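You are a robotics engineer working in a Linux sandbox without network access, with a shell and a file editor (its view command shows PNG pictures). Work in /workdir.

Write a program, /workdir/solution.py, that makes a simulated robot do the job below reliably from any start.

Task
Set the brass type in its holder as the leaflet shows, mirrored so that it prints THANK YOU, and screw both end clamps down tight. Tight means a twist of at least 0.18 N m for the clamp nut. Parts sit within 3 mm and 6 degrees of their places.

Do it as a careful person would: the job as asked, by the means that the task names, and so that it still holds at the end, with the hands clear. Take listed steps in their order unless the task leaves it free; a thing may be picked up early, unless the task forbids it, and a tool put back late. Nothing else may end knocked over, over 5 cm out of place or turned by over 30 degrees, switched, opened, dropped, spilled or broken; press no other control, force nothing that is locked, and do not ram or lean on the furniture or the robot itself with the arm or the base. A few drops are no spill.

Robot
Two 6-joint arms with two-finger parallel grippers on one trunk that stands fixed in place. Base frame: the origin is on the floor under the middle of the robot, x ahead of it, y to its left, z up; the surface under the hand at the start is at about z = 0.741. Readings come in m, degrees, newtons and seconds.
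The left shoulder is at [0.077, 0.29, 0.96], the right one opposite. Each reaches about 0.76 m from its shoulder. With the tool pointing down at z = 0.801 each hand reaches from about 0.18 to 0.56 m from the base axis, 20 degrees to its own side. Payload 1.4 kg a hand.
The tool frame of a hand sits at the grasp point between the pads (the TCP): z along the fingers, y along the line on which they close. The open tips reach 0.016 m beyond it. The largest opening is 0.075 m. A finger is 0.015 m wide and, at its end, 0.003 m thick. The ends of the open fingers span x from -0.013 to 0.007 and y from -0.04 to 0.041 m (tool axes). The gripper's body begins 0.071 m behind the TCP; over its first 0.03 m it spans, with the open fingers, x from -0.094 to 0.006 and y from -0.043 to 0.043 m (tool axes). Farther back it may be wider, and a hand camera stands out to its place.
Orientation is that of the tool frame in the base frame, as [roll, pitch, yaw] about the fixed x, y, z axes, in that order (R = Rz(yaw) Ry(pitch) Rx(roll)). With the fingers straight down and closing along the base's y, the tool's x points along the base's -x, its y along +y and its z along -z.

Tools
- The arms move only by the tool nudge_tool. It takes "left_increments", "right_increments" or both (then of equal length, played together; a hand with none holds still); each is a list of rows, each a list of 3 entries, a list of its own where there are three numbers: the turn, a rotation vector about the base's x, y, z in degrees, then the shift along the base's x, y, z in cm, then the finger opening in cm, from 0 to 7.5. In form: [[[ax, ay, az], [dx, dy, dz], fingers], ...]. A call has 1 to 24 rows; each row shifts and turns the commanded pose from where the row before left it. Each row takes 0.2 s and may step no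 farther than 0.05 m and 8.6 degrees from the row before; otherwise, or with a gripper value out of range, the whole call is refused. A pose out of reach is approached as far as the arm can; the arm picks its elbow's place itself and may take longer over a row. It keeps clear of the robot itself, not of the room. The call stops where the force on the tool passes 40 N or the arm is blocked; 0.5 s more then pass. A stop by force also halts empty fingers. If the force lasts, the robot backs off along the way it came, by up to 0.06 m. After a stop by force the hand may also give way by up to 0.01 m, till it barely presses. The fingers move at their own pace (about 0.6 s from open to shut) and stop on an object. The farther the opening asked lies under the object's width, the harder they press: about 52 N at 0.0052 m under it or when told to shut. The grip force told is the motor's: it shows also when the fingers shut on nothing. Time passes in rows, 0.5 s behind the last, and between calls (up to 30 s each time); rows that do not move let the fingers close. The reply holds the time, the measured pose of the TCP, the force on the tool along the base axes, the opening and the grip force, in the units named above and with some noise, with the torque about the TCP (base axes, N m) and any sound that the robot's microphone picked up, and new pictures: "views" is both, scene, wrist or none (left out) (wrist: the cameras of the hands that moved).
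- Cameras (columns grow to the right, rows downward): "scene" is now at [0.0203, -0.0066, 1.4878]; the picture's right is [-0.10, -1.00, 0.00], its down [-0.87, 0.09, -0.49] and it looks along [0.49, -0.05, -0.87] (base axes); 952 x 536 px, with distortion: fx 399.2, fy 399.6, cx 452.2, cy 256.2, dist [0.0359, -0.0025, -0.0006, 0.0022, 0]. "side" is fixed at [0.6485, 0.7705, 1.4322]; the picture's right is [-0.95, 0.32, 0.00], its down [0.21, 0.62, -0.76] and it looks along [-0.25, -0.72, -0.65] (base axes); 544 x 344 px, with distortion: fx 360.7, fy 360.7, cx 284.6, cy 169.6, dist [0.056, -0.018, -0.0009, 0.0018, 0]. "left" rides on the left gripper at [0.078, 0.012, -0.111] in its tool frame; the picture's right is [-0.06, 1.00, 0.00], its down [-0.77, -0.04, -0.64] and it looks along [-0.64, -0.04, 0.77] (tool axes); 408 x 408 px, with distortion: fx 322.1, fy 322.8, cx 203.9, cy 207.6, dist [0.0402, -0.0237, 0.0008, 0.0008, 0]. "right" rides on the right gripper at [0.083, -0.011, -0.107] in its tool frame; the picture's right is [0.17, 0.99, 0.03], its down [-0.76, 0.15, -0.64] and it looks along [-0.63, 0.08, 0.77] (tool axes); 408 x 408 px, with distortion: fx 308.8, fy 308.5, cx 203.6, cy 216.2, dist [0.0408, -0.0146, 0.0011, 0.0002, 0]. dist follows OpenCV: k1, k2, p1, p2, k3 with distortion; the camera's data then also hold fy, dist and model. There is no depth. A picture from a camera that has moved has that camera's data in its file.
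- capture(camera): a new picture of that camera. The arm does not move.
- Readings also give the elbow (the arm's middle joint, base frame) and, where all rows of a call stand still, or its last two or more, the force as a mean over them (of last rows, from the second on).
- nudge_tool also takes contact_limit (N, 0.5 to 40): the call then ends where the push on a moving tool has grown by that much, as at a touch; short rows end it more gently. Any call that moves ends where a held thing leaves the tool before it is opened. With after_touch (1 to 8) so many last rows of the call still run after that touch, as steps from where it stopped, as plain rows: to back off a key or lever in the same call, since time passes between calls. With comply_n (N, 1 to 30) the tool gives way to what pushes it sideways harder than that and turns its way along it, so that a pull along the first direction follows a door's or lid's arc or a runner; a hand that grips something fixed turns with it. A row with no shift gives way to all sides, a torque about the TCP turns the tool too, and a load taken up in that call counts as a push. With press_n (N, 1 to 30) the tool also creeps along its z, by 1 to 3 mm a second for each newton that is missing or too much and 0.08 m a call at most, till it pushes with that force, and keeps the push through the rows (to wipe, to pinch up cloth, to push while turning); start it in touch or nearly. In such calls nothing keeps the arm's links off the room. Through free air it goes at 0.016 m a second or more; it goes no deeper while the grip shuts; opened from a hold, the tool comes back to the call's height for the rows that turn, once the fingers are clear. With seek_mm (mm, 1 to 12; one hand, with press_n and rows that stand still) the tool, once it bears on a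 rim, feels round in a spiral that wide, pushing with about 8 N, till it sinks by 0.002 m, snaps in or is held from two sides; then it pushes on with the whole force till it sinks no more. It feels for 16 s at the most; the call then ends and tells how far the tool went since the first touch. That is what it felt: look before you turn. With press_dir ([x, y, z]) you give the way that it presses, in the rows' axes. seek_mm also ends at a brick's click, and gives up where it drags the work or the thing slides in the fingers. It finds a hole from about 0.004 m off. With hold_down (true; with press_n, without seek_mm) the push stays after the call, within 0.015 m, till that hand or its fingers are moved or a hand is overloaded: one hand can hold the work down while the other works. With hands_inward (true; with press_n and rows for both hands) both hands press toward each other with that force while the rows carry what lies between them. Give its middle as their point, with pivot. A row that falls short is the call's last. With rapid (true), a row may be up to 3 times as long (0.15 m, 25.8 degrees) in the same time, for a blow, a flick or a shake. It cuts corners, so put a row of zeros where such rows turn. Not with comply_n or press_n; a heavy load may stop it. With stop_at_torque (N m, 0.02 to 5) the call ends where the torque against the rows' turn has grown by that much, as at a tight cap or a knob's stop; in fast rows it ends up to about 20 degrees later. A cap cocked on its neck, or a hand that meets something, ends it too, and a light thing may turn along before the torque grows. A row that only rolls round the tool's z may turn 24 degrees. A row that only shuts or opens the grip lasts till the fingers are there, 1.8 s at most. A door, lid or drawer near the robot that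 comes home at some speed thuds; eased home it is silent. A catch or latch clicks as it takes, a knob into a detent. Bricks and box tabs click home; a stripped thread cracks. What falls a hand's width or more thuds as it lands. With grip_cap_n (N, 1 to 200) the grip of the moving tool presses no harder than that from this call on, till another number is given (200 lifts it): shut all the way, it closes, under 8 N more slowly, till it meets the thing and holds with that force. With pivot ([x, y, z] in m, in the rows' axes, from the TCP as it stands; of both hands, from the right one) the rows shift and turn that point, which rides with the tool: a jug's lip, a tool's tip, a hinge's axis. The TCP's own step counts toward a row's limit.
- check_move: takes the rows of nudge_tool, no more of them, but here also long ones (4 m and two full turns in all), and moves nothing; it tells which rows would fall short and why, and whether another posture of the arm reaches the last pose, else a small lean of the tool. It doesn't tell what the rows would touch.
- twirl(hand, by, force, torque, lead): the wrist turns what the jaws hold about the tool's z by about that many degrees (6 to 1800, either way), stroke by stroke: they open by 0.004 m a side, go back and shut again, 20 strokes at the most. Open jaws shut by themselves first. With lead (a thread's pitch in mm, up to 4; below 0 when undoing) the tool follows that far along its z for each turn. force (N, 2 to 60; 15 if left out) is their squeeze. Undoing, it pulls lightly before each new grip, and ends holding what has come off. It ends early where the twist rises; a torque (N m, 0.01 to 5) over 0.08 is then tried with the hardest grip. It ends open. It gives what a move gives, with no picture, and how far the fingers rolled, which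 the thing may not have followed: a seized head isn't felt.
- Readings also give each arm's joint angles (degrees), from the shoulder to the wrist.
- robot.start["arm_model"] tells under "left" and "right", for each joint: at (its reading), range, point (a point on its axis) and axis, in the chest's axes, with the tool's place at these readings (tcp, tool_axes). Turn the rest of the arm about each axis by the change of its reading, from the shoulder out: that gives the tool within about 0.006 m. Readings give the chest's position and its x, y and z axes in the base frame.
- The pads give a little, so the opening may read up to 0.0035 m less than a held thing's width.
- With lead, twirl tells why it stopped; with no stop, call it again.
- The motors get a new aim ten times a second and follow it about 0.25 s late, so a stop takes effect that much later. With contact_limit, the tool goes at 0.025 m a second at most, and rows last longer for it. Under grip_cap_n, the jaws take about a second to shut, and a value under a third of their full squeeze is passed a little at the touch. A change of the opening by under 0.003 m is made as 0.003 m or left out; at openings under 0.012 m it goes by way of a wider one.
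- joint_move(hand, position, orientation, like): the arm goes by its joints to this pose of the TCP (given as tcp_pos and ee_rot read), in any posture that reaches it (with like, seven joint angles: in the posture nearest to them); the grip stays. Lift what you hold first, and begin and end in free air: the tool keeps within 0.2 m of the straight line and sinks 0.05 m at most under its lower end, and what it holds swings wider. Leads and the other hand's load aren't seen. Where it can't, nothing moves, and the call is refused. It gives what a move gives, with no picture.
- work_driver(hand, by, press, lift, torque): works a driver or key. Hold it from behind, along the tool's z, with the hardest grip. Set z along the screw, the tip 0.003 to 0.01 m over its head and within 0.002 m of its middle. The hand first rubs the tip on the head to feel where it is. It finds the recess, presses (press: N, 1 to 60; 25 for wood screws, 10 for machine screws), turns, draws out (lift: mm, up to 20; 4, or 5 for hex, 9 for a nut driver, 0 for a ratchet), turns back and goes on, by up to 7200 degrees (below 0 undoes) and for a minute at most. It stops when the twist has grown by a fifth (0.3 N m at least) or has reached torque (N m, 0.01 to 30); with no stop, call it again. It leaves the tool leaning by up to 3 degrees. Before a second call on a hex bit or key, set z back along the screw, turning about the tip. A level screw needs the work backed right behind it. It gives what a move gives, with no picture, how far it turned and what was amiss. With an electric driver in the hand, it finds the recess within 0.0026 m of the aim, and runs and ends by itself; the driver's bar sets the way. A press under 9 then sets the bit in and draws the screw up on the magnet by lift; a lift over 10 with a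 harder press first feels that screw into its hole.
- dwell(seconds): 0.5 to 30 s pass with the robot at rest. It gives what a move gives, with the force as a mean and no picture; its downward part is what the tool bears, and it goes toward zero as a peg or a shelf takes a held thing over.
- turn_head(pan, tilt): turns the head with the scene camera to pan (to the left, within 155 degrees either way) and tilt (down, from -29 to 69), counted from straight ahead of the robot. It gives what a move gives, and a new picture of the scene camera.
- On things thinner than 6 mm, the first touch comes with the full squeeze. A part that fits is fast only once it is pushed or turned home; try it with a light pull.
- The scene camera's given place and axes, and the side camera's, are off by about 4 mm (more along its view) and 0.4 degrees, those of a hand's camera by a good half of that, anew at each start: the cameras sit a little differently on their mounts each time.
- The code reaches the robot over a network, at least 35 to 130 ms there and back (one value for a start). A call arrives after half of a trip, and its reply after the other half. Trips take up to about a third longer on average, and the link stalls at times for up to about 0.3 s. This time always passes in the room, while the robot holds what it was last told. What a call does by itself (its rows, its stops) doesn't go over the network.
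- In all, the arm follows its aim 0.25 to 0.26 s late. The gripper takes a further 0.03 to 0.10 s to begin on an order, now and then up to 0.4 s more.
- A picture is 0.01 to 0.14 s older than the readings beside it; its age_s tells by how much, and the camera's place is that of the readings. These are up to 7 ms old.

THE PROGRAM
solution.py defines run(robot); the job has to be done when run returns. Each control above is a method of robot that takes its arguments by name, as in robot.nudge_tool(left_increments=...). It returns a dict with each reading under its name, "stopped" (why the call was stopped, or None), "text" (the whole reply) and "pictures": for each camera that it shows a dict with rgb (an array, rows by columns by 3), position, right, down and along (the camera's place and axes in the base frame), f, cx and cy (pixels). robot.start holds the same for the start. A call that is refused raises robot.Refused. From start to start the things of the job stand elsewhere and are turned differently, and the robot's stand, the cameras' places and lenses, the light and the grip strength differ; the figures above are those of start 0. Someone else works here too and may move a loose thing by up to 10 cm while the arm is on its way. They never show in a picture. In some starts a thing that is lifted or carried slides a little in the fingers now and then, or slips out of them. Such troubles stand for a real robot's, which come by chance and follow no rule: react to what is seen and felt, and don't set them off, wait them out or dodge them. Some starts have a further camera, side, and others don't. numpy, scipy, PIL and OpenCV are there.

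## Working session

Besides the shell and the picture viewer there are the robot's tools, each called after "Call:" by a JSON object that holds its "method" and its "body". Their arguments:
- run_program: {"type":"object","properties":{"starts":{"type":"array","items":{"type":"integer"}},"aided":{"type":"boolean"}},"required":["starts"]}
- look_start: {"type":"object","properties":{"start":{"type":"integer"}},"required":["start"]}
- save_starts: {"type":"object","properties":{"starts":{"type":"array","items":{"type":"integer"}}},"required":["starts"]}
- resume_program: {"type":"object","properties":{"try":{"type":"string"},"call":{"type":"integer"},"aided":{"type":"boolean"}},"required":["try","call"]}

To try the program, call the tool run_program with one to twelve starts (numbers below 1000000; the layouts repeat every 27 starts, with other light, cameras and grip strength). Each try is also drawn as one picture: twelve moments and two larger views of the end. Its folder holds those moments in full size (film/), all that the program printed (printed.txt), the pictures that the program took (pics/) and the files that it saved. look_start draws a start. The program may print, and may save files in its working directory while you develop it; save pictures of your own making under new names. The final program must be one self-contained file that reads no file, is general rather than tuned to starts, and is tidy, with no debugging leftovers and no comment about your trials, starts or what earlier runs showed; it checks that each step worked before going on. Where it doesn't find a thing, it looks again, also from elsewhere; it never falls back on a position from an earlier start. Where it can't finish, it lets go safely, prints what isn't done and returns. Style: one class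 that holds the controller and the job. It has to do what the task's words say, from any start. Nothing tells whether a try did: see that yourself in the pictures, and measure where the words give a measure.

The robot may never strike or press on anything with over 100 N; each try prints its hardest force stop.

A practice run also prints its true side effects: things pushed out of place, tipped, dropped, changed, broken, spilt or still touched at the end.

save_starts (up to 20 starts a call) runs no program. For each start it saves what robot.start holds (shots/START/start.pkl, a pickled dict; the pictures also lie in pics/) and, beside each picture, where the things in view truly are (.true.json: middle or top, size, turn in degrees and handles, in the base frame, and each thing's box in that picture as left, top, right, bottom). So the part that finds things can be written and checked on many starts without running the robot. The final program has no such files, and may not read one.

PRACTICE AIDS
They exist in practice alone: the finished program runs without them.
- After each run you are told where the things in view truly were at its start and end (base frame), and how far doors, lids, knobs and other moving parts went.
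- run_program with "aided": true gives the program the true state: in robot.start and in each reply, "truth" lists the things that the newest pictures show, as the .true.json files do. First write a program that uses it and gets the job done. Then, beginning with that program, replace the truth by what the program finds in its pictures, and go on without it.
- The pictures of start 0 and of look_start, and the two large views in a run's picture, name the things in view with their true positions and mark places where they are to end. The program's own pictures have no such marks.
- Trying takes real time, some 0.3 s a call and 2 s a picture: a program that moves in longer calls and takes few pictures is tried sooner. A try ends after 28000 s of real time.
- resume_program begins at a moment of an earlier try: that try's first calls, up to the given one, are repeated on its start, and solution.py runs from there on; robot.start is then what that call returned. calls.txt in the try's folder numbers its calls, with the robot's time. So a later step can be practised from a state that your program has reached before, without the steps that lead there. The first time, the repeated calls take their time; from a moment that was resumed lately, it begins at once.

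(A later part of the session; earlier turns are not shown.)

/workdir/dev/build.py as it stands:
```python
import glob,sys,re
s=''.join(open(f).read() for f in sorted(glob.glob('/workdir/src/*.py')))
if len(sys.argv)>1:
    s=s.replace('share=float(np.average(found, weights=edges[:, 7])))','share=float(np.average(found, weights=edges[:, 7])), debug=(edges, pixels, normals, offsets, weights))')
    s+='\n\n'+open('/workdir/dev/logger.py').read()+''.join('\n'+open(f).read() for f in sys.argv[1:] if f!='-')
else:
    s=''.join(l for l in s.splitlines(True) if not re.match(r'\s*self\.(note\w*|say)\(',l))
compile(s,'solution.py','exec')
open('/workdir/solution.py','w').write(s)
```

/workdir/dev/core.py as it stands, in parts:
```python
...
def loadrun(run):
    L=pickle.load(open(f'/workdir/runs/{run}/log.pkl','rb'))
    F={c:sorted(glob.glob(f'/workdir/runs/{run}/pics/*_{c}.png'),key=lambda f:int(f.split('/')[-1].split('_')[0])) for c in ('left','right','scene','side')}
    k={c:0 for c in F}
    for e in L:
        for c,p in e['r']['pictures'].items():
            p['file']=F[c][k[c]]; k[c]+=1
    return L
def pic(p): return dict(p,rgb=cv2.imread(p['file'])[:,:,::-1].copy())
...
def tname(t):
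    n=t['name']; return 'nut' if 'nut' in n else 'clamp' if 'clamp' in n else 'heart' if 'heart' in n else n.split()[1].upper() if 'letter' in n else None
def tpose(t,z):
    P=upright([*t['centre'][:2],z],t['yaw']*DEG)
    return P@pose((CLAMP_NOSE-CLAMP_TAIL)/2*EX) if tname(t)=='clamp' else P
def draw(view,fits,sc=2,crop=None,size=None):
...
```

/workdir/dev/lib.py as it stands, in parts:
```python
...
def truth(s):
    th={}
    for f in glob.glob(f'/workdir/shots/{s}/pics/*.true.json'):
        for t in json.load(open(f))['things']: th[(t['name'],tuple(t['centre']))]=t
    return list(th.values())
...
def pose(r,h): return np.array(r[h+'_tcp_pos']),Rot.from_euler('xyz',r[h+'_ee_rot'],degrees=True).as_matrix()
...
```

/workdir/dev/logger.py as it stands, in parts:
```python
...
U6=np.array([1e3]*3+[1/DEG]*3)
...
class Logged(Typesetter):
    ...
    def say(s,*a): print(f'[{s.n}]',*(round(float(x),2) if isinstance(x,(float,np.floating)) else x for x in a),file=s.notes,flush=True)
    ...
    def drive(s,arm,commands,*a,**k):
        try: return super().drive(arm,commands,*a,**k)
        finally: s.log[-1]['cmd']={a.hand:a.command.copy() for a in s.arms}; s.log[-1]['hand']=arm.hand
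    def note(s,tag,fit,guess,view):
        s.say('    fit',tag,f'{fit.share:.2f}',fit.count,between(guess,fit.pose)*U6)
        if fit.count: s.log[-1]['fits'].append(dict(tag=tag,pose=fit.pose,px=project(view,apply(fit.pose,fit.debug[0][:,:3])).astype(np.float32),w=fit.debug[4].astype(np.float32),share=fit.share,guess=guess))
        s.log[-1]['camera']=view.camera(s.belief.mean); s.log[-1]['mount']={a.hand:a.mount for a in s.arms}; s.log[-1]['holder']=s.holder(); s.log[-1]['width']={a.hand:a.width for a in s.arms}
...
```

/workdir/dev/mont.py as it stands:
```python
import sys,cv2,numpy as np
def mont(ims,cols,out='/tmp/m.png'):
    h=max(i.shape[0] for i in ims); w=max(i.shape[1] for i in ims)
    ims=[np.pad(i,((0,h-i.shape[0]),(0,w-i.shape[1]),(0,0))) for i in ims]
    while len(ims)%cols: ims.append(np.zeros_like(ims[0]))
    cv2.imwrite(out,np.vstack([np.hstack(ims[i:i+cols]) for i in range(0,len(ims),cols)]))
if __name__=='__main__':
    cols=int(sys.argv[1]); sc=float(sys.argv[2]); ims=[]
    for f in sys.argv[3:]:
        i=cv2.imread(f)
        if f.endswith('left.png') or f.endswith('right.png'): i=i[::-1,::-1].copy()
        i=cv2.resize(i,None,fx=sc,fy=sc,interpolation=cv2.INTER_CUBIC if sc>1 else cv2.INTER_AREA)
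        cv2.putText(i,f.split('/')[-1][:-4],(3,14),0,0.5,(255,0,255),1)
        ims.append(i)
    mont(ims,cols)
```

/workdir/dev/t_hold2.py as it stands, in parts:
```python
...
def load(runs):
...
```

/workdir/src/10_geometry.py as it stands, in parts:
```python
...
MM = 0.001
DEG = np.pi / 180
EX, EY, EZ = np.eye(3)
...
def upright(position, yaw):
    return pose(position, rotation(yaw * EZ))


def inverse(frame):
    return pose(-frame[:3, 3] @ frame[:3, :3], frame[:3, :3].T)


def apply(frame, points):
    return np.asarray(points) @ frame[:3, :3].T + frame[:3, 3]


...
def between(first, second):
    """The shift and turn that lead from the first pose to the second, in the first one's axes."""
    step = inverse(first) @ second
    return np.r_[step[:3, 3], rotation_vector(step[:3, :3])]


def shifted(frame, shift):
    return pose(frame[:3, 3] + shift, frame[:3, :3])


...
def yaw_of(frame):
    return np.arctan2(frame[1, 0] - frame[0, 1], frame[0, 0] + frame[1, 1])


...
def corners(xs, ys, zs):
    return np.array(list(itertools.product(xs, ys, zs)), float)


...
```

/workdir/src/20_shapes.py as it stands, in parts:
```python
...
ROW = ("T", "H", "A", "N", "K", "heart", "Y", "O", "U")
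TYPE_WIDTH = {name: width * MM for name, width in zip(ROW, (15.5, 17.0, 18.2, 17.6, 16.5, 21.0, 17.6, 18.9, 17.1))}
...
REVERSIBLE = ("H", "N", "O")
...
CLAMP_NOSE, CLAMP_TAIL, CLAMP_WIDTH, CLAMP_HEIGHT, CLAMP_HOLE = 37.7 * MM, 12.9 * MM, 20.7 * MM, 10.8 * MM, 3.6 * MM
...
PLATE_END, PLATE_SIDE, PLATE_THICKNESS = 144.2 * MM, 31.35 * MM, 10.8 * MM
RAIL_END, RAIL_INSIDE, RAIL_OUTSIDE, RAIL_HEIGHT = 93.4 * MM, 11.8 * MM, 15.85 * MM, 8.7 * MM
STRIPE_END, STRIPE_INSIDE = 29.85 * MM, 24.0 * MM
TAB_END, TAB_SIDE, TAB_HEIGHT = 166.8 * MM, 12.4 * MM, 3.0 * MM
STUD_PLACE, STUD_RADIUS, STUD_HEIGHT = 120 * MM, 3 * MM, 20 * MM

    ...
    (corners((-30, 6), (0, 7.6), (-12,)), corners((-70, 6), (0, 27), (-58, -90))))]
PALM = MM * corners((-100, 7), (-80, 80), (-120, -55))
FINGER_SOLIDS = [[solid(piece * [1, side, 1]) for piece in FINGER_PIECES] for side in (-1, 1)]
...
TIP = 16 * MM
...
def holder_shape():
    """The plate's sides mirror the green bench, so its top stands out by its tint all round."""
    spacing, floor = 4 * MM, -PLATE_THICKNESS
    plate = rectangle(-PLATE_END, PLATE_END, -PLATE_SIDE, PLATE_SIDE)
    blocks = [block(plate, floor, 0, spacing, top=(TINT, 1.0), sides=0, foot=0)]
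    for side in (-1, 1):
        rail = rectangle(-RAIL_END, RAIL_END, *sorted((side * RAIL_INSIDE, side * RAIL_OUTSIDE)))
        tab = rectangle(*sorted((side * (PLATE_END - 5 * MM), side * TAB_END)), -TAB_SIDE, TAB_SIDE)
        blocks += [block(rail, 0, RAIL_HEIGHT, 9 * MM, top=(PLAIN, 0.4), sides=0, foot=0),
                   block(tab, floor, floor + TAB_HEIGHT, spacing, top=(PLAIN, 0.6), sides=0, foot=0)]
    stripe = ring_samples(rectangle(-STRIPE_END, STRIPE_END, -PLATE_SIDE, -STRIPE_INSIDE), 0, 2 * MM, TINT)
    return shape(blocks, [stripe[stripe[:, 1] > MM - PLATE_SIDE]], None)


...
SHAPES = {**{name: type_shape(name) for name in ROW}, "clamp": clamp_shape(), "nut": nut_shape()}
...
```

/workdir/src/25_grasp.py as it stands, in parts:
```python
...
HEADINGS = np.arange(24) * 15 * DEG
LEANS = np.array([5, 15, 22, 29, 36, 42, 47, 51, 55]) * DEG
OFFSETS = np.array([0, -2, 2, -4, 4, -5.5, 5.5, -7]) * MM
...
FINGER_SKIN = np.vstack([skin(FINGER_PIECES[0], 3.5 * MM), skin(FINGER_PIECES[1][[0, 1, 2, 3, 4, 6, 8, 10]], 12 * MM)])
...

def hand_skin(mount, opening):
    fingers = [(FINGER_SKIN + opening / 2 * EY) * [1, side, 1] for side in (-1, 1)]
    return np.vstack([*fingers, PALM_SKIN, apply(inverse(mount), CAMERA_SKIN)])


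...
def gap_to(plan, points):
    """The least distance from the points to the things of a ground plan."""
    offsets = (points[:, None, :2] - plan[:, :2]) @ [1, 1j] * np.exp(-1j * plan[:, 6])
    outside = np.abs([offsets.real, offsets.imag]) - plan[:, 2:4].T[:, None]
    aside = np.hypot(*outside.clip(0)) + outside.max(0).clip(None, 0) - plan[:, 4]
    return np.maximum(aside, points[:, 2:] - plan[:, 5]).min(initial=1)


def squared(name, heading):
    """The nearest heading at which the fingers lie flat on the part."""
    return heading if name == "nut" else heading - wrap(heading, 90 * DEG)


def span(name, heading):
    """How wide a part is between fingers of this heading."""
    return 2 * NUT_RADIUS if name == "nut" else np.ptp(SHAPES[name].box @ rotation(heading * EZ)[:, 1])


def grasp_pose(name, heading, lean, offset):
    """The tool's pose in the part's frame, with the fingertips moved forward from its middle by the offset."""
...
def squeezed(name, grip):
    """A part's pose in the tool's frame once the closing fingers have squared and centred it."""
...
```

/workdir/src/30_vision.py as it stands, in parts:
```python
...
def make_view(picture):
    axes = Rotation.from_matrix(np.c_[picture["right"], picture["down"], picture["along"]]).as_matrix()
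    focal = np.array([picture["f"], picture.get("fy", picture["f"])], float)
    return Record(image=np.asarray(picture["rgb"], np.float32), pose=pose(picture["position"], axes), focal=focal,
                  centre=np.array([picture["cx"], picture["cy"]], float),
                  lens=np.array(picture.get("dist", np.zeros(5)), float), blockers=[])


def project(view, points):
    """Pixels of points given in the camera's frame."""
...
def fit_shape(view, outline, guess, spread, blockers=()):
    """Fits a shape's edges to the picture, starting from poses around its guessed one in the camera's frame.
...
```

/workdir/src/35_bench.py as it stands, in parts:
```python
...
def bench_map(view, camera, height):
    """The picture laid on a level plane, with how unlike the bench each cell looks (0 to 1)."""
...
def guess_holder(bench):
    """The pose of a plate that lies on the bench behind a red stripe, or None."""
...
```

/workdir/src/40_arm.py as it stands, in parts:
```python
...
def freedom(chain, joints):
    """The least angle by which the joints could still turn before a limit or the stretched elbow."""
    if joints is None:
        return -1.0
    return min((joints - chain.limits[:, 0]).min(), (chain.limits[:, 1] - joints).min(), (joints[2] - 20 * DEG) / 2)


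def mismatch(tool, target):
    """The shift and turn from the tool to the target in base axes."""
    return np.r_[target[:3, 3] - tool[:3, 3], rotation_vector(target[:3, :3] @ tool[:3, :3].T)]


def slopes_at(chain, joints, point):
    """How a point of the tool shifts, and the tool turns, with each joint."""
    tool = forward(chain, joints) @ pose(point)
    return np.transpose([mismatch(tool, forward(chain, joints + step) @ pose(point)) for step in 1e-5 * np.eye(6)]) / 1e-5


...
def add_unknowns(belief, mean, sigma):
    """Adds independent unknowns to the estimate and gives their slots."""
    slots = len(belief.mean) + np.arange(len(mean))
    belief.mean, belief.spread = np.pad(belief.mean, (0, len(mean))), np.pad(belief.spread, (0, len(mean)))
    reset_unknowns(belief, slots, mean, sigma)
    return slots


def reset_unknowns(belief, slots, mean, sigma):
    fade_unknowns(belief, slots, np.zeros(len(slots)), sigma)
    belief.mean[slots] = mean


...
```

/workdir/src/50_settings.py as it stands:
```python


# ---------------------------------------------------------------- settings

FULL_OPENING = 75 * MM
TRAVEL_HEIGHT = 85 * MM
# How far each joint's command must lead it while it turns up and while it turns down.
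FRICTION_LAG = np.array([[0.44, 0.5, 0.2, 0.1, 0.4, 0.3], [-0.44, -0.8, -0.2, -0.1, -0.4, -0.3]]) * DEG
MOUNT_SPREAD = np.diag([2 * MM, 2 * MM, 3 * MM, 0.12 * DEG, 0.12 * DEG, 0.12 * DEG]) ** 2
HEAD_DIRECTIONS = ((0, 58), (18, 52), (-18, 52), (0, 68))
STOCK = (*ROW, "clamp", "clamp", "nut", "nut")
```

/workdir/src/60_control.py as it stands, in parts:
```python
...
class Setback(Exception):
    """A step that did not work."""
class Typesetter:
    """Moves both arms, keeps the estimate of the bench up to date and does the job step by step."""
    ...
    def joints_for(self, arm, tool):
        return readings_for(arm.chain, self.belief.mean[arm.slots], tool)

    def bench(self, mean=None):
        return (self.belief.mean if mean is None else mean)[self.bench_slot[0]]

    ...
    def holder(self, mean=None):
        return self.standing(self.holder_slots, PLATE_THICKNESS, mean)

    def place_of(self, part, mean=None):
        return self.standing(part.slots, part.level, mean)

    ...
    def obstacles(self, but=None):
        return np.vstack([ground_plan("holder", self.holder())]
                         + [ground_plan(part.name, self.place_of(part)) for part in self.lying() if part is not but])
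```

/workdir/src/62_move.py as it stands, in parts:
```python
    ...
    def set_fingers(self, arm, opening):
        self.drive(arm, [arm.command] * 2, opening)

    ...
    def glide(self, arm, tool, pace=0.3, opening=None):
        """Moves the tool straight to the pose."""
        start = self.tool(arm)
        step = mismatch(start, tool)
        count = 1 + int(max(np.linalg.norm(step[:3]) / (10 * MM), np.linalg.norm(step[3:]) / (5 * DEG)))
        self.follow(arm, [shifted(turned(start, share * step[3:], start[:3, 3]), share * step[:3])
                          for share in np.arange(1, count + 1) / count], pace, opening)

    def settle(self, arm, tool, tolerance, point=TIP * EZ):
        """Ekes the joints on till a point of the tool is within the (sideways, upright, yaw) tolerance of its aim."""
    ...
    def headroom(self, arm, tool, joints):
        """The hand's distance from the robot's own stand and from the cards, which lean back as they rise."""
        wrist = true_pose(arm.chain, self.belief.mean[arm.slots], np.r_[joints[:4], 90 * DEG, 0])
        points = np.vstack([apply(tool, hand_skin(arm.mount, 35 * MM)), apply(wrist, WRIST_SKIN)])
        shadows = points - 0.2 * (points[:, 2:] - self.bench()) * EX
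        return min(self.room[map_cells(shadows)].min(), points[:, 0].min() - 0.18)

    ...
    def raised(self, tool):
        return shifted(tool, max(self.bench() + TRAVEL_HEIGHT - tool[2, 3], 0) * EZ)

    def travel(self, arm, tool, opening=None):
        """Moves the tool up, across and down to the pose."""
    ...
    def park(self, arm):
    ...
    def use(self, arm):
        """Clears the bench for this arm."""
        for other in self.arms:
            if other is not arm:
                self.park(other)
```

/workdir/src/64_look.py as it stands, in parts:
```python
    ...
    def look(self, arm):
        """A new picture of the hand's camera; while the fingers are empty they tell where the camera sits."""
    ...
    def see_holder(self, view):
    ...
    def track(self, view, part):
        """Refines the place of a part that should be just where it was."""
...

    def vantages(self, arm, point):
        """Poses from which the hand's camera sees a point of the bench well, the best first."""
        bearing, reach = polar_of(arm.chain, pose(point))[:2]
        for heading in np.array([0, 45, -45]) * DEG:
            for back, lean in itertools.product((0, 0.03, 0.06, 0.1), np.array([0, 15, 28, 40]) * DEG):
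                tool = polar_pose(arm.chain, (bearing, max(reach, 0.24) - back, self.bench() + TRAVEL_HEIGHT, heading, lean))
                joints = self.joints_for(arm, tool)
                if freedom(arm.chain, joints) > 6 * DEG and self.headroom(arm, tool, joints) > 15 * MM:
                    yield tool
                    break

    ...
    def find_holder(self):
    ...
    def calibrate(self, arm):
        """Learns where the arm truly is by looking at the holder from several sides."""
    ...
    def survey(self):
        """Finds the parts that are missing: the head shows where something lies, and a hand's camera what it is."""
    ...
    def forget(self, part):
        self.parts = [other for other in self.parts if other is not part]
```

View /tmp/m.png

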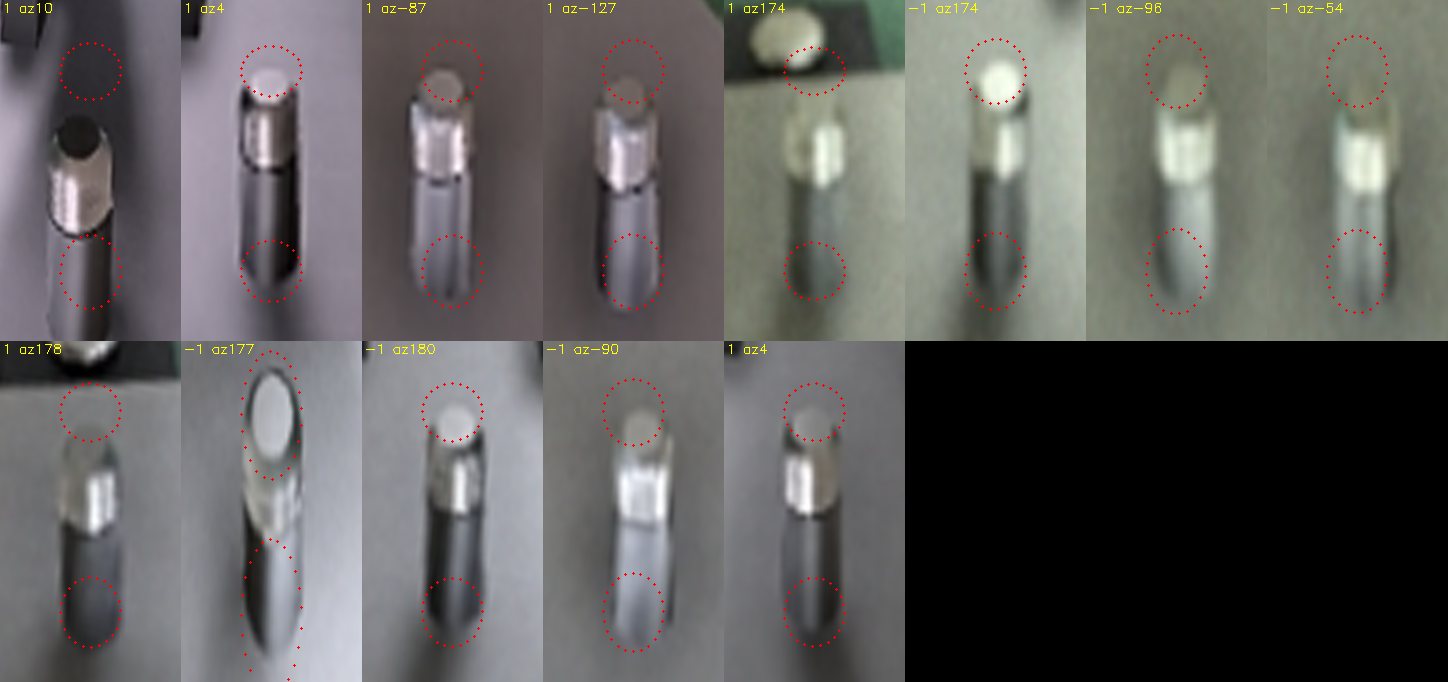

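```bash
cd /workdir && python3 - <<'E'
s=open('src/20_shapes.py').read()
s=s.replace("93.4 * MM, 11.8 * MM, 15.85 * MM, 8.7 * MM","93.2 * MM, 11.7 * MM, 15.9 * MM, 8.8 * MM")
s=s.replace("STRIPE_END, STRIPE_INSIDE = 29.85 * MM, 24.0 * MM","STRIPE_END, STRIPE_INSIDE, STRIPE_HEIGHT = 29.9 * MM, 23.9 * MM, 1.2 * MM")
s=s.replace("166.8 * MM, 12.4 * MM, 3.0 * MM","166.8 * MM, 12.0 * MM, 3.6 * MM").replace("120 * MM, 3 * MM, 20 * MM","119.2 * MM, 3 * MM, 18.2 * MM")
s=s.replace("-STRIPE_INSIDE), 0, 2 * MM","-STRIPE_INSIDE), STRIPE_HEIGHT, 2 * MM")
s=s.replace("PALM = MM * corners((-100, 7), (-80, 80), (-120, -55))","PALM = MM * corners((-90, 7), (-80, 80), (-120, -62))")
open('src/20_shapes.py','w').write(s)
s=open('src/50_settings.py').read()
s+='''STAGES = ((0.33, 0), (0.39, 0.2), (0.39, -0.2))
# How far a part may shift and turn in the fingers unnoticed, in the tool's axes.
GRIP_SIGMA = np.array([1.2 * MM, 0.15 * MM, 1.2 * MM, 0.4 * DEG, 3 * DEG, 0.4 * DEG])


def leaflet():
    """The steps in their order: the part, its seat on the holder, the height of the rim it must pass and its way in."""
    def fastening(side, way_in):
        seat = upright(side * STUD_PLACE * EX, 0 if side > 0 else np.pi)
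        return [Record(name="clamp", seat=seat, rim=STUD_HEIGHT, way_in=way_in),
                Record(name="nut", seat=shifted(seat, CLAMP_HEIGHT * EZ), rim=STUD_HEIGHT - CLAMP_HEIGHT, way_in=0)]

    steps, edge = fastening(1, 0), STUD_PLACE - CLAMP_NOSE - 0.1 * MM
    for name in ROW:
        edge -= TYPE_WIDTH[name] + 0.26 * MM
        steps.append(Record(name=name, seat=pose((edge + TYPE_WIDTH[name] / 2) * EX), rim=RAIL_HEIGHT, way_in=4 * MM))
    return steps + fastening(-1, 3 * MM)
'''
open('src/50_settings.py','w').write(s)
E
cat > src/66_plan.py <<'E'

    # ------------------------------------------------------------ planning

    def effort(self, arm, tool, lean):
        """How awkward a pose of the tool is for the arm; endless if it cannot get there and up again."""
        joints = self.joints_for(arm, tool)
        spare = freedom(arm.chain, joints)
        if spare < 3 * DEG or freedom(arm.chain, self.joints_for(arm, self.raised(tool))) < 2 * DEG \
                or self.headroom(arm, tool, joints) < 6 * MM:
            return np.inf
        return (((lean - 15 * DEG) / (15 * DEG)) ** 2 + (max(60 * DEG - joints[2], 0) / (14 * DEG)) ** 2
                + (max(10 * DEG - spare, 0) / (4 * DEG)) ** 2)

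    def efforts(self, part, place, headings, offsets, margin):
        """The effort of each grasp of a part in this place, by arm, heading, lean and offset."""
        table = np.full((len(self.arms), len(HEADINGS), len(LEANS), len(offsets)), np.inf)
        plan, floor = self.obstacles(part), self.bench()
        plan = plan[np.linalg.norm(plan[:, :2] - place[:2, 3], axis=1) < 0.22 + plan[:, 2]]
        for (a, arm), h, (l, lean) in itertools.product(enumerate(self.arms), np.flatnonzero(headings), enumerate(LEANS)):
            hand = hand_skin(arm.mount, opening_for(part.name, HEADINGS[h]))
            for o, offset in enumerate(offsets):
                tool = place @ grasp_pose(part.name, HEADINGS[h], lean, offset)
                effort = self.effort(arm, tool, lean) if o == 0 or lean > 45 * DEG else effort
                if effort < np.inf:
                    points = apply(tool, hand)
                    room = min(gap_to(plan, points[points[:, 2] < floor + 50 * MM]), points[:, 2].min() - floor + 3 * MM)
                    if room > margin and points[:, 2].min() > floor + 2 * MM:
                        table[a, h, l, o] = effort + abs(offset) / (8 * MM) + 1.5 * np.exp((margin - room) / (1.5 * MM))
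        return table

    def stages(self, part):
        """Free spots of the bench where a part can be put down to be taken anew."""
        plan, spots = self.obstacles(part), corners(np.arange(0.28, 0.5, 0.02), np.arange(-0.4, 0.41, 0.02), (self.bench(),))
        spots = spots[[gap_to(plan, spot[None]) > (58 if part.name == "clamp" else 42) * MM for spot in spots]]
        return [spots[np.linalg.norm(spots[:, :2] - stage, axis=1).argmin()] for stage in STAGES] if len(spots) else []

    def plan(self, part, goal, at_once=True):
        """The part's next move: to the goal or, if no grasp suits both places, to a spot from which one does."""
        skew = np.abs([heading - squared(part.name, heading) for heading in HEADINGS])
        square = np.round([squared(part.name, heading) / HEADINGS[1] for heading in HEADINGS]).astype(int)
        narrow = np.array([span(part.name, heading) < 0.055 for heading in HEADINGS])
        across = (np.abs(np.sin(HEADINGS)) < 0.01) | (part.name == "nut")
        taking = 0.4 * self.efforts(part, self.place_of(part), narrow & (skew < 31 * DEG), OFFSETS, 2.5 * MM)
        taking += (skew[:, None, None] / (12 * DEG)) ** 2
        setting = self.efforts(part, goal, across, OFFSETS, 0.8 * MM)
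        alike = range(0, 24, 1 if part.name == "nut" else 12 if part.name in REVERSIBLE else 24)

        def option(table, place, turn, onward, final):
            total = taking + table[:, (square + turn) % 24]
            a, h, l, o = np.unravel_index(total.argmin(), total.shape)
            return Record(effort=total.min() + onward, arm=self.arms[a], heading=HEADINGS[h], lean=LEANS[l],
                          offset=OFFSETS[o], place=place @ upright(0, HEADINGS[turn]), turn=HEADINGS[turn], final=final)

        options = [option(setting, goal, turn, 0, True) for turn in alike if at_once]
        if min((choice.effort for choice in options), default=np.inf) > setting.min() + 2.5:
            for spot in self.stages(part):
                table = 0.4 * self.efforts(part, pose(spot), narrow | True, OFFSETS[:1], 5 * MM)
                for turn in range(24):
                    onward = min((np.roll(table, twin - turn, 1) + setting).min() for twin in alike)
                    options.append(option(table, pose(spot), turn, 2.5 + min(onward, 50), False))
        best = min(options, key=lambda choice: choice.effort, default=None)
        return best if best and best.effort < np.inf else None
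E
cat >> src/25_grasp.py <<'E'


def opening_for(name, heading):
    return span(name, heading) + 13 * MM
E
cat > dev/t_plan.py <<'E'
import glob,re,sys,time,pickle
src=''.join(open(f).read() for f in sorted(glob.glob('/workdir/src/*.py')))
exec(''.join(l for l in src.splitlines(True) if not re.match(r'\s*self\.(note\w*|say)\(',l)))
from lib import truth
from core import tname,tpose
def setup(st):
    S=pickle.load(open(f'/workdir/shots/{st}/start.pkl','rb')); s=Typesetter(Record(start=S)); T=[t for t in truth(st) if tname(t)]
    z=T[0]['foot_top_z'][0]; s.belief.mean[s.bench_slot]=z
    for a in s.arms: a.mount=inverse(make_view(S['pictures'][a.hand]).pose)@a.reading
    s.room=np.ones((361,661))
    for t in T: P=tpose(t,z); s.parts.append(Record(name=tname(t),level=0.,slots=add_unknowns(s.belief,[*P[:2,3],yaw_of(P)],[1,1,1])))
    v=make_view(S['pictures']['scene']); H=guess_holder(bench_map(v,v.pose,z+.011))
    if H is None: return None
    s.belief.mean[s.holder_slots]=[*H[:2,3],yaw_of(H)]; return s
if __name__=='__main__':
  for st in map(int,sys.argv[1:]):
    s=setup(st); t0=time.time(); out=[]
    if s is None: print(st,'no holder'); continue
    for step in leaflet():
        c=[p for p in s.parts if p.name==step.name and p.level==0]
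        if not c: out.append(step.name+'?'); continue
        p=c[0]; txt=step.name[:2]
        for k in range(3):
            m=s.plan(p,s.holder()@step.seat)
            if m is None: txt+=':FAIL'; break
            txt+=f":{m.arm.hand[0]}{m.lean/DEG:.0f}{m.offset*1e3:+.0f}"+('s' if abs(m.heading-squared(p.name,m.heading))>.01 else ''); s.belief.mean[p.slots]=[*m.place[:2,3],yaw_of(m.place)]
            if m.final: p.level=m.place[2,3]-s.bench(); txt+=f'({m.effort:.0f})'; break
        out.append(txt)
    print(st,f'{time.time()-t0:.0f}s',' '.join(out))
E
cd dev; python3 t_plan.py 0 12 7 8
```

```text
Traceback (most recent call last):
  File "/workdir/dev/t_plan.py", line 24, in <module>
    m=s.plan(p,s.holder()@step.seat)
  File "<string>", line 1285, in plan
  File "<string>", line 1265, in efforts
  File "<string>", line 1251, in effort
  File "<string>", line 1028, in headroom
IndexError: index 362 is out of bounds for axis 0 with size 361
```

```bash
cd /workdir/dev; sed -i 's/np.ones((361,661))/np.ones((661,361))/' t_plan.py; export OMP_NUM_THREADS=1 OPENBLAS_NUM_THREADS=1; (python3 t_plan.py 0 12 & python3 t_plan.py 7 8; wait)
```

```text
7 13s cl:l47+0(8) nu:r29+0(1) T:l42+0(6) H:l36+0(5) A:l36+0(4) N:r47-7s:l29+0(3) K:l15+0:l29+0(2) he:l29+0s(4) Y:l22+0(1) O:l22+0(1) U:l5+0(2) cl:FAIL nu:l15+0(0)
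8 13s cl:r15+0(0) nu:r15+0(0) T:l55-7:r15+0(1) H:r22+0(1) A:l22+0(1) N:l22+0(1) K:r15+0(1) he:r15+0:l15+0(1) Y:r22+0(1) O:l15-7(2) U:l5+0(1) cl:l15+0(0) nu:r36+0(3)
0 13s cl:l29+0(2) nu:r15+0(0) T:l22+0(1) H:r15+0(1) A:l15+0(1) N:r15+0(1) K:r5+0:l15+0(1) he:l29+0:r15+0(1) Y:r29+0(2) O:r22+0(1) U:l15+0s(3) cl:l5+0(1) nu:l15+0(0)
12 17s cl:r22+0(1) nu:l15+0:r22+0(0) T:r29+0(2) H:FAIL A:r36+0(4) N:l29+0:r36+0(4) K:r36+0(6) he:l36+0:l36+0(4) Y:l29+0s(5) O:r15+0:l29+0(3) U:l22+0:l29+0(2) cl:l22+0(1) nu:l36+0(3)
```

```bash
cd /workdir && python3 - <<'E'
s=open('src/66_plan.py').read()
s=s.replace("hand = hand_skin(arm.mount, opening_for(part.name, HEADINGS[h]))","hand = hand_skin(arm.mount, span(part.name, HEADINGS[h]), opening_for(part.name, HEADINGS[h]))")
open('src/66_plan.py','w').write(s)
s=open('src/25_grasp.py').read()
s=s.replace('''def hand_skin(mount, opening):
    fingers = [(FINGER_SKIN + opening / 2 * EY) * [1, side, 1] for side in (-1, 1)]''','''def hand_skin(mount, *openings):
    fingers = [(FINGER_SKIN + opening / 2 * EY) * [1, side, 1] for opening in openings for side in (-1, 1)]''')
open('src/25_grasp.py','w').write(s)
s=open('src/64_look.py').read()
s=s.replace('''    def vantages(''','''    def see_grip(self, arm, view):
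        """Checks how the held part sits in the fingers, where it may have slid."""
        axes = np.kron(np.eye(2), arm.grip[:3, :3])
        spread, guess = axes.T @ np.diag(GRIP_SIGMA ** 2) @ axes, arm.mount @ arm.grip
        fit = fit_shape(view, SHAPES[arm.held.name], guess, spread)
        self.note("grip", fit, guess, view)
        if fit.share > 0.6:
            arm.grip = inverse(arm.mount) @ fit.pose
        return fit.share > 0.6

    def vantages(''')
open('src/64_look.py','w').write(s)
E
cat > src/68_job.py <<'E'

    # ------------------------------------------------------------ handling a part

    def pick(self, part, move):
        """Comes down on the part by steps, with a look at each, grips it and lifts it."""
        arm, grasp = move.arm, grasp_pose(part.name, move.heading, move.lean, move.offset)
        self.use(arm)
        self.travel(arm, shifted(self.place_of(part) @ grasp, 28 * MM * EZ), opening_for(part.name, move.heading))
        if not self.track(self.look(arm), part):
            self.forget(part)
            raise Setback(f"the {part.name} is not where it was")
        self.glide(arm, shifted(self.place_of(part) @ grasp, 2 * MM * EZ), 0.2)
        self.track(self.look(arm), part)
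        self.settle(arm, self.place_of(part) @ grasp, (1.0 * MM, 0.8 * MM, 2 * DEG))
        self.track(self.look(arm), part)
        self.say("  grasp error", mismatch(self.place_of(part) @ grasp, self.tool(arm)) * U6)
        self.set_fingers(arm, 0)
        self.say("  width", arm.width * 1e3, span(part.name, squared(part.name, move.heading)) * 1e3)
        if not -4 * MM < arm.width - span(part.name, squared(part.name, move.heading)) < 2 * MM:
            self.set_fingers(arm, opening_for(part.name, move.heading))
            raise Setback(f"the {part.name} was not gripped")
        arm.held, arm.grip = part, squeezed(part.name, inverse(self.tool(arm)) @ self.place_of(part))
        self.glide(arm, self.raised(self.tool(arm)))
        self.see_grip(arm, self.look(arm))

    def carried(self, arm, place):
        """The tool's pose that puts the held part in this place."""
        return place @ inverse(arm.grip)

    def offset(self, arm, place):
        """How far the held part is from this place, in the place's axes."""
        return between(place, self.tool(arm) @ arm.grip)

    def sink(self, arm, depth):
        """Lets the shoulder alone down, which does not shake the other joints; gives how far the tool went."""
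        before, command = self.tool(arm)[2, 3], arm.command.copy()
        command[1] = max(command[1], arm.joints[1] + arm.lag[0, 1]) + depth / -slopes_at(arm.chain, arm.joints, TIP * EZ)[2, 1]
        self.drive(arm, list(np.linspace(arm.command, command, 4)[1:]))
        return before - self.tool(arm)[2, 3]

    def touch_down(self, arm):
        """Lowers the held part till something bears it."""
        still = 0
        for _ in range(12):
            went = self.sink(arm, 1.5 * MM)
            self.say("   sink", went * 1e3, (arm.command - arm.joints) / DEG, arm.force)
            still = still + 1 if went < 0.4 * MM else 0
            if still == 3:
                break

    def let_go(self, arm, level):
        part, place = arm.held, self.tool(arm) @ arm.grip
        self.drive(arm, [np.r_[arm.command[0], (arm.joints + arm.lag.mean(0))[1:]]])
        arm.held, part.level = None, level
        reset_unknowns(self.belief, part.slots, [*place[:2, 3], yaw_of(place)], [1.5 * MM, 1.5 * MM, 3 * DEG])
        self.set_fingers(arm, arm.width + 13 * MM)
        self.glide(arm, shifted(self.tool(arm), 25 * MM * EZ), 0.2)
        view = self.look(arm)
        self.see_holder(view)
        return self.track(view, part)

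    def put_down(self, arm, place):
        self.travel(arm, self.carried(arm, shifted(place, 20 * MM * EZ)))
        self.see_grip(arm, self.look(arm))
        self.glide(arm, self.carried(arm, place), 0.15)
        self.touch_down(arm)
        self.say("  down", self.offset(arm, place) * U6)
        self.let_go(arm, 0.0)

    def check_approach(self, arm):
        view = self.look(arm)
        self.see_grip(arm, view)
        self.see_holder(view)

    def insert(self, arm, step, turn):
        """Brings the held part over its seat, past the rim and down."""
        def aim(back, height):
            return self.holder() @ shifted(step.seat, (-back, 0, height)) @ upright(0, turn)

        def foot():
            return arm.grip[:3, 3]

        self.travel(arm, self.carried(arm, aim(step.way_in, 29 * MM - step.seat[2, 3])))
        self.check_approach(arm)
        self.say("  above", self.offset(arm, aim(step.way_in, 0)) * U6)
        for attempt in range(5):
            self.glide(arm, self.carried(arm, aim(step.way_in, step.rim + 2 * MM)), 0.15)
            self.check_approach(arm)
            self.say("  hover", self.offset(arm, aim(step.way_in, 0)) * U6)
            back = step.way_in if step.name in ROW else 0
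            done = self.settle(arm, self.carried(arm, aim(back, step.rim + 1.5 * MM)), (0.4 * MM, 0.9 * MM, 1 * DEG), foot())
            self.say("  settled", done, self.offset(arm, aim(back, 0)) * U6)
            self.sink(arm, 4 * MM)
            self.say("  sunk", self.offset(arm, aim(back, 0)) * U6)
            self.glide(arm, self.carried(arm, aim(0, 0)), 0.08)
            self.say("  glided", self.offset(arm, aim(0, 0)) * U6)
            if step.name == "nut":
                return
            self.check_approach(arm)
            self.say("  seen", self.offset(arm, aim(0, 0)) * U6)
            if self.offset(arm, aim(0, 0))[2] < 4 * MM:
                self.settle(arm, self.carried(arm, aim(0, 0)), (0.7 * MM, 1 * MM, 2 * DEG), foot())
                self.say("  final", self.offset(arm, aim(0, 0)) * U6)
                return
        raise Setback(f"the {step.name} did not go into its seat")

    def fit(self, step):
        for _ in range(4):
            goal = self.holder() @ step.seat
            choices = [(part, self.plan(part, goal)) for part in self.parts if part.name == step.name and part.level == 0]
            choices = [choice for choice in choices if choice[1]]
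            if not choices:
                raise Setback(f"no grasp was found for the {step.name}")
            part, move = min(choices, key=lambda choice: choice[1].effort)
            self.say("MOVE", part.name, move.arm.hand, move.heading / DEG, move.lean / DEG, move.offset * 1e3, move.final, move.effort)
            self.pick(part, move)
            if not move.final:
                self.put_down(move.arm, move.place)
                continue
            self.insert(move.arm, step, move.turn)
            self.let_go(move.arm, PLATE_THICKNESS + step.seat[2, 3])
            self.say("SET", part.name, between(self.holder() @ step.seat, self.place_of(part)) * U6)
            return

    def work(self):
        self.find_holder()
        for arm in self.arms:
            self.calibrate(arm)
        self.survey()
        for step in leaflet():
            self.fit(step)
        for arm in self.arms:
            self.park(arm)
E
python3 dev/build.py -
```

```text
(no output)
```

Call:
{"method": "run_program", "body": {"starts": [2], "aided": true}}

```text
start 2: the program ran to its end; ended at 218 s after 149 calls; force stops 0; side effects: type clamp is still touched; picture: runs/013_start2/film.png
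truly, at the start (base frame, m): letter t type middle [0.328, -0.044, 0.753], turned 154.0 degrees; letter h type middle [0.581, 0.067, 0.753], turned 82.0 degrees; letter a type middle [0.425, -0.025, 0.753], turned -116.0 degrees; letter n type middle [0.61, -0.333, 0.753], turned -32.0 degrees; letter k type middle [0.437, -0.252, 0.753], turned -79.0 degrees; heart type middle [0.556, -0.146, 0.753], turned 53.0 degrees; letter y type middle [0.403, 0.05, 0.753], turned -108.0 degrees; letter o type middle [0.335, 0.004, 0.753], turned 135.0 degrees; letter u type middle [0.625, -0.171, 0.753], turned 36.0 degrees; end clamp middle [0.348, -0.296, 0.747], turned 103.0 degrees; end clamp middle [0.505, 0.29, 0.747], turned 108.0 degrees; clamp nut middle [0.607, -0.396, 0.747], turned 67.0 degrees; clamp nut middle [0.529, -0.283, 0.747], turned -168.0 degrees
truly, at the end (base frame, m): letter t type middle [0.328, -0.044, 0.753], turned 154.0 degrees; letter h type middle [0.606, -0.005, 0.753], turned 81.0 degrees; letter a type middle [0.425, -0.025, 0.753], turned -116.0 degrees; letter n type middle [0.61, -0.333, 0.753], turned -32.0 degrees; letter k type middle [0.437, -0.252, 0.753], turned -79.0 degrees; heart type middle [0.556, -0.146, 0.753], turned 53.0 degrees; letter y type middle [0.403, 0.05, 0.753], turned -108.0 degrees; letter o type middle [0.335, 0.004, 0.753], turned 135.0 degrees; letter u type middle [0.625, -0.171, 0.753], turned 36.0 degrees; end clamp middle [0.481, -0.149, 0.776], turned -91.0 degrees; end clamp middle [0.505, 0.29, 0.747], turned 108.0 degrees; clamp nut middle [0.607, -0.396, 0.747], turned 67.0 degrees; clamp nut middle [0.529, -0.283, 0.747], turned -168.0 degrees; proof card middle [0.767, -0.226, 0.848],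 turned -94.0 degrees
Traceback (most recent call last):
  File "solution.py", line 1505, in run
    try: j.work()
         ~~~~~~^^
  File "solution.py", line 1451, in work
    self.fit(step)
    ~~~~~~~~^^^^^^
  File "solution.py", line 1440, in fit
    self.insert(move.arm, step, move.turn)
    ~~~~~~~~~~~^^^^^^^^^^^^^^^^^^^^^^^^^^^
  File "solution.py", line 1425, in insert
    raise Setback(f"the {step.name} did not go into its seat")
<run_path>.Setback: the clamp did not go into its seat

calls 149 pics 54 t 218 real 172 cpu 14
```

```bash
cd /workdir && grep mount runs/013_start2/notes.txt; sed -n '/MOVE/,$p' runs/013_start2/notes.txt | head -42; cd dev; python3 show.py 013_start2 4 2 55-85 crop=85
```

```text
[4]     mount 0.99 [ 0.3  0.9  0.7  0.1 -0.1 -0.1]
[6]     mount 0.95 [-0.   0.   0.   0.  -0.1  0. ]
[8]     mount 0.96 [ 0.  -0.  -0.1  0.1 -0.1 -0. ]
[10]     mount 1.0 [-0. -0. -0. -0. -0.  0.]
[13]     mount 1.0 [-1.7  2.   0.9 -0.  -0.   0. ]
[15]     mount 1.0 [ 0. -0. -0. -0.  0. -0.]
[17]     mount 0.98 [-0. -0. -0. -0.  0. -0.]
[19]     mount 1.0 [-0.  0. -0.  0. -0. -0.]
[24]     mount 0.99 [ 0. -0.  0. -0. -0. -0.]
[26]     mount 0.98 [ 0.  0. -0. -0.  0. -0.]
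[28]     mount 1.0 [ 0. -0.  0. -0. -0. -0.]
[54]     mount 0.98 [ 0.  0.  0.  0. -0.  0.]
[56]     mount 0.98 [ 0. -0.  0.  0. -0.  0.]
[58]     mount 0.98 [-0.  0.  0. -0. -0.  0.]
[75] MOVE clamp right 180.0 15.0 0.0 True 0.46
[78]     fit track clamp 0.96 84 [-2.8  1.  -1.4  0.2  0.1  0.2]
[80]     fit track clamp 0.95 85 [-1.4  0.1 -2.   0.3 -0.5 -0. ]
[82]     fit track clamp 0.95 84 [-1.7 -0.2 -1.5  0.2 -0.   0. ]
[82]   grasp error [-0.9  1.  -0.1 -0.2 -0.5 -0.2]
[83]   width 19.8 20.7
[85]     fit grip 0.98 49 [-1.   0.1 -0.6  0.1 -0.7  0.2]
[89]     fit grip 0.92 48 [-0.9 -0.  -0.9  0.1  0.7  0.1]
[89]     fit holder 0.96 143 [-0.9  0.5 -0.2 -0.4  0.   0. ]
[89]   above [ 0.3 -3.1 27.6 -0.4  0.6  0.3]
[91]     fit grip 0.96 48 [-0.4 -0.  -0.4  0.1  0.3  0.1]
[91]     fit holder 0.93 129 [ 0.2  0.7 -0.3 -0.4 -0.1 -0.2]
[91]   hover [ 0.4 -2.4 19.7 -0.3  0.2  0.3]
[94]   settled True [ 0.1 -0.2 19.6  0.3  0.  -0. ]
[95]   sunk [ 0.7 -1.6 17.3 -0.2 -0.2  0. ]
[96]   glided [ 0.1 -0.4 14.5  0.1 -0.3 -0.1]
[97]     fit grip 0.96 48 [-0.3 -0.  -0.3  0.   0.2  0. ]
[97]     fit holder 0.94 100 [ 0.2  0.7 -0.9 -0.3  0.2 -0.2]
[97]   seen [-0.5 -0.8 14.7  0.1 -0.1  0.1]
[99]     fit grip 0.96 48 [ 0.  -0.   0.1  0.  -0.1  0.1]
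[99]     fit holder 0.94 103 [-0.8 -0.2  1.2 -0.3  0.   0.1]
[99]   hover [ 1.4 -2.6 18.2 -0.6 -0.2  0. ]
[109]   settled False [ 0.4 -1.5 20.6 -0.7  0.6 -0.2]
[110]   sunk [ 1.3 -4.3 17.5 -1.4  0.5 -0.2]
[111]   glided [ 1.6 -2.1 14.5 -0.4 -0.3 -0. ]
[112]     fit grip 0.94 48 [ 0.   0.  -0.   0.   0.1  0.1]
[112]     fit holder 0.94 101 [-0.1  0.5 -1.  -0.4  0.1 -0. ]
[112]   seen [ 1.5 -2.5 15.  -0.4 -0.2  0.1]
[114]     fit grip 0.92 48 [-0.  -0.   0.   0.  -0.1  0.1]
[114]     fit holder 0.94 102 [-0.   0.1  1.2 -0.3 -0.1 -0.1]
[114]   hover [ 1.5 -2.8 17.9 -0.4 -0.4  0.1]
[119]   settled True [ 0.2 -0.1 20.  -0.2  0.4 -0.5]
[120]   sunk [ 0.5 -2.3 17.5 -0.9  0.4 -0.4]
[121]   glided [ 0.7 -0.7 14.5 -0.3  0.  -0.4]
[122]     fit grip 0.96 48 [-0.  -0.  -0.1  0.   0.1  0. ]
[122]     fit holder 0.92 108 [-0.   0.1 -0.3 -0.2  0.3 -0. ]
[122]   seen [ 0.5 -0.8 14.8 -0.2  0.1 -0.4]
[124]     fit grip 0.56 50 [ 1.2  0.1 -1.4 -0.   3.9  0. ]
[124]     fit holder 0.95 123 [ 0.1  0.3  1.5 -0.2 -0.   0.1]
[124]   hover [ 2.3 -5.  16.4 -0.7 -0.6  0.4]
[131]   settled True [ 0.2  0.2 20.3  0.2 -0.4  0.2]
[132]   sunk [-0.7  0.9 17.6  0.2 -0.2  0.2]
```

View /tmp/m.png

```text
read_image /tmp/m.png failed: ret.returncode=1, ret.stderr=b'convert: the picture is 7616x4288 pixels; each side may be at most 4096\n'
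```

```bash
cd /workdir/dev; python3 show.py 013_start2 3 2 78 82 85 91 97 122 crop=105; sed -n '/^\[2[0-9]\]/,/MOVE/p' ../runs/013_start2/notes.txt | grep "  recognise \[" | tail -8
```

```text
[54]    recognise [332.   6.] [('O', 1.05, 0.25), ('O', 1.05, 0.23)]
[56]    recognise [332.   6.] [('O', 1.04, 0.9), ('O', 1.04, 0.82)]
[58]    recognise [402.  52.] [('Y', 1.05, 0.39)]
[60]    recognise [402.  52.] [('Y', 1.04, 0.52)]
[62]    recognise [578.  68.] [('H', 0.97, 0.88)]
[64]    recognise [500. 286.] [('clamp', 0.94, 0.95)]
[69]    recognise [604.  -6.] [('H', 1.01, 0.43)]
[71]    recognise [604.  -6.] [('H', 1.0, 0.92)]
```

View /tmp/m.png

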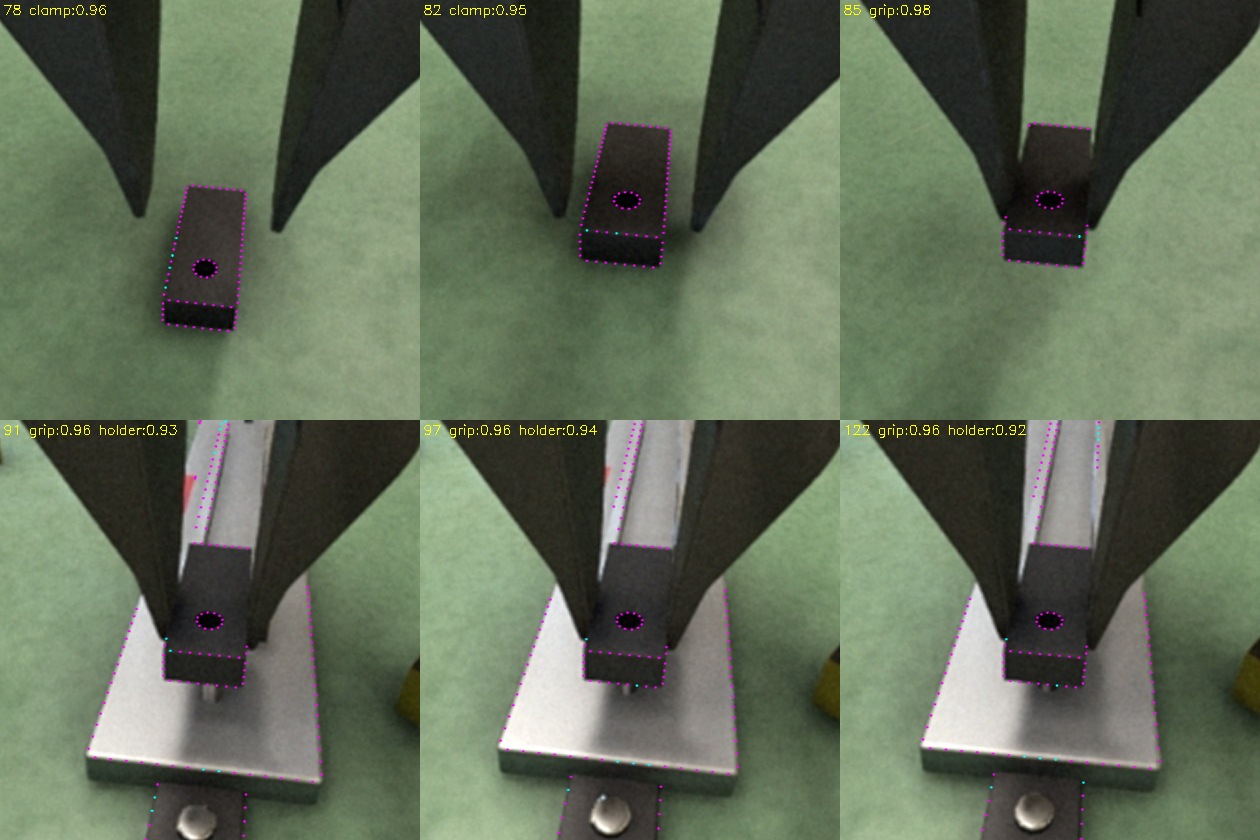

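```bash
cd /workdir/dev; cat > t_replay.py <<'E'
from core import *
U6=np.array([1e3]*3+[57.3]*3); np.set_printoptions(precision=1)
ims=[]; S=[]
for run in sys.argv[1:]:
    L=loadrun(run)
    for e in L:
        best={}
        for n,guess,spread,bl in e.get('args',[]):
            if n not in ROW: continue
            (h,p),=e['r']['pictures'].items(); v=make_view(pic(p)); f=fit_shape(v,SHAPES[n],guess,spread,bl)
            if n not in best or f.share>best[n][0].share: best[n]=(f,guess,v)
        for n,(f,guess,v) in best.items():
            S.append(f.share)
            if f.share<.8:
                print(run,e['n'],n,round(f.share,2),f.count,between(guess,f.pose)*U6)
                c=apply(guess,SHAPES[n].box.mean(0)); ims.append(draw(v,[f],4,np.r_[project(v,c),v.focal[0]*.022/c[2]],220))
print(len(S),np.mean(S))
if ims: mont(ims[:12],6)
E
python3 t_replay.py 013_start2
```

```text
013_start2 26 T 0.49 75 [ 2.4 -2.7  5.   2.5 -2.7 -6.3]
013_start2 30 heart 0.52 98 [-1.8  0.9  5.5  3.3  3.4  0.6]
013_start2 32 heart 0.57 98 [ 1.5  0.3 -2.3 -0.6  2.2  2.6]
013_start2 36 K 0.49 103 [ 7.9  1.9 -3.3 -0.5  2.4  2.5]
013_start2 54 O 0.25 117 [ 0.6  6.5  4.2 -6.2 -1.9  0.3]
013_start2 58 Y 0.39 80 [  4.3   1.2   2.2   0.    0.2 -22. ]
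013_start2 60 Y 0.52 96 [-0.1 -1.9 -2.3  2.5  4.6  2.8]
013_start2 69 H 0.43 104 [ 6.9  8.8  6.4 -4.7  0.7  1.9]
16 0.680669083078334
```

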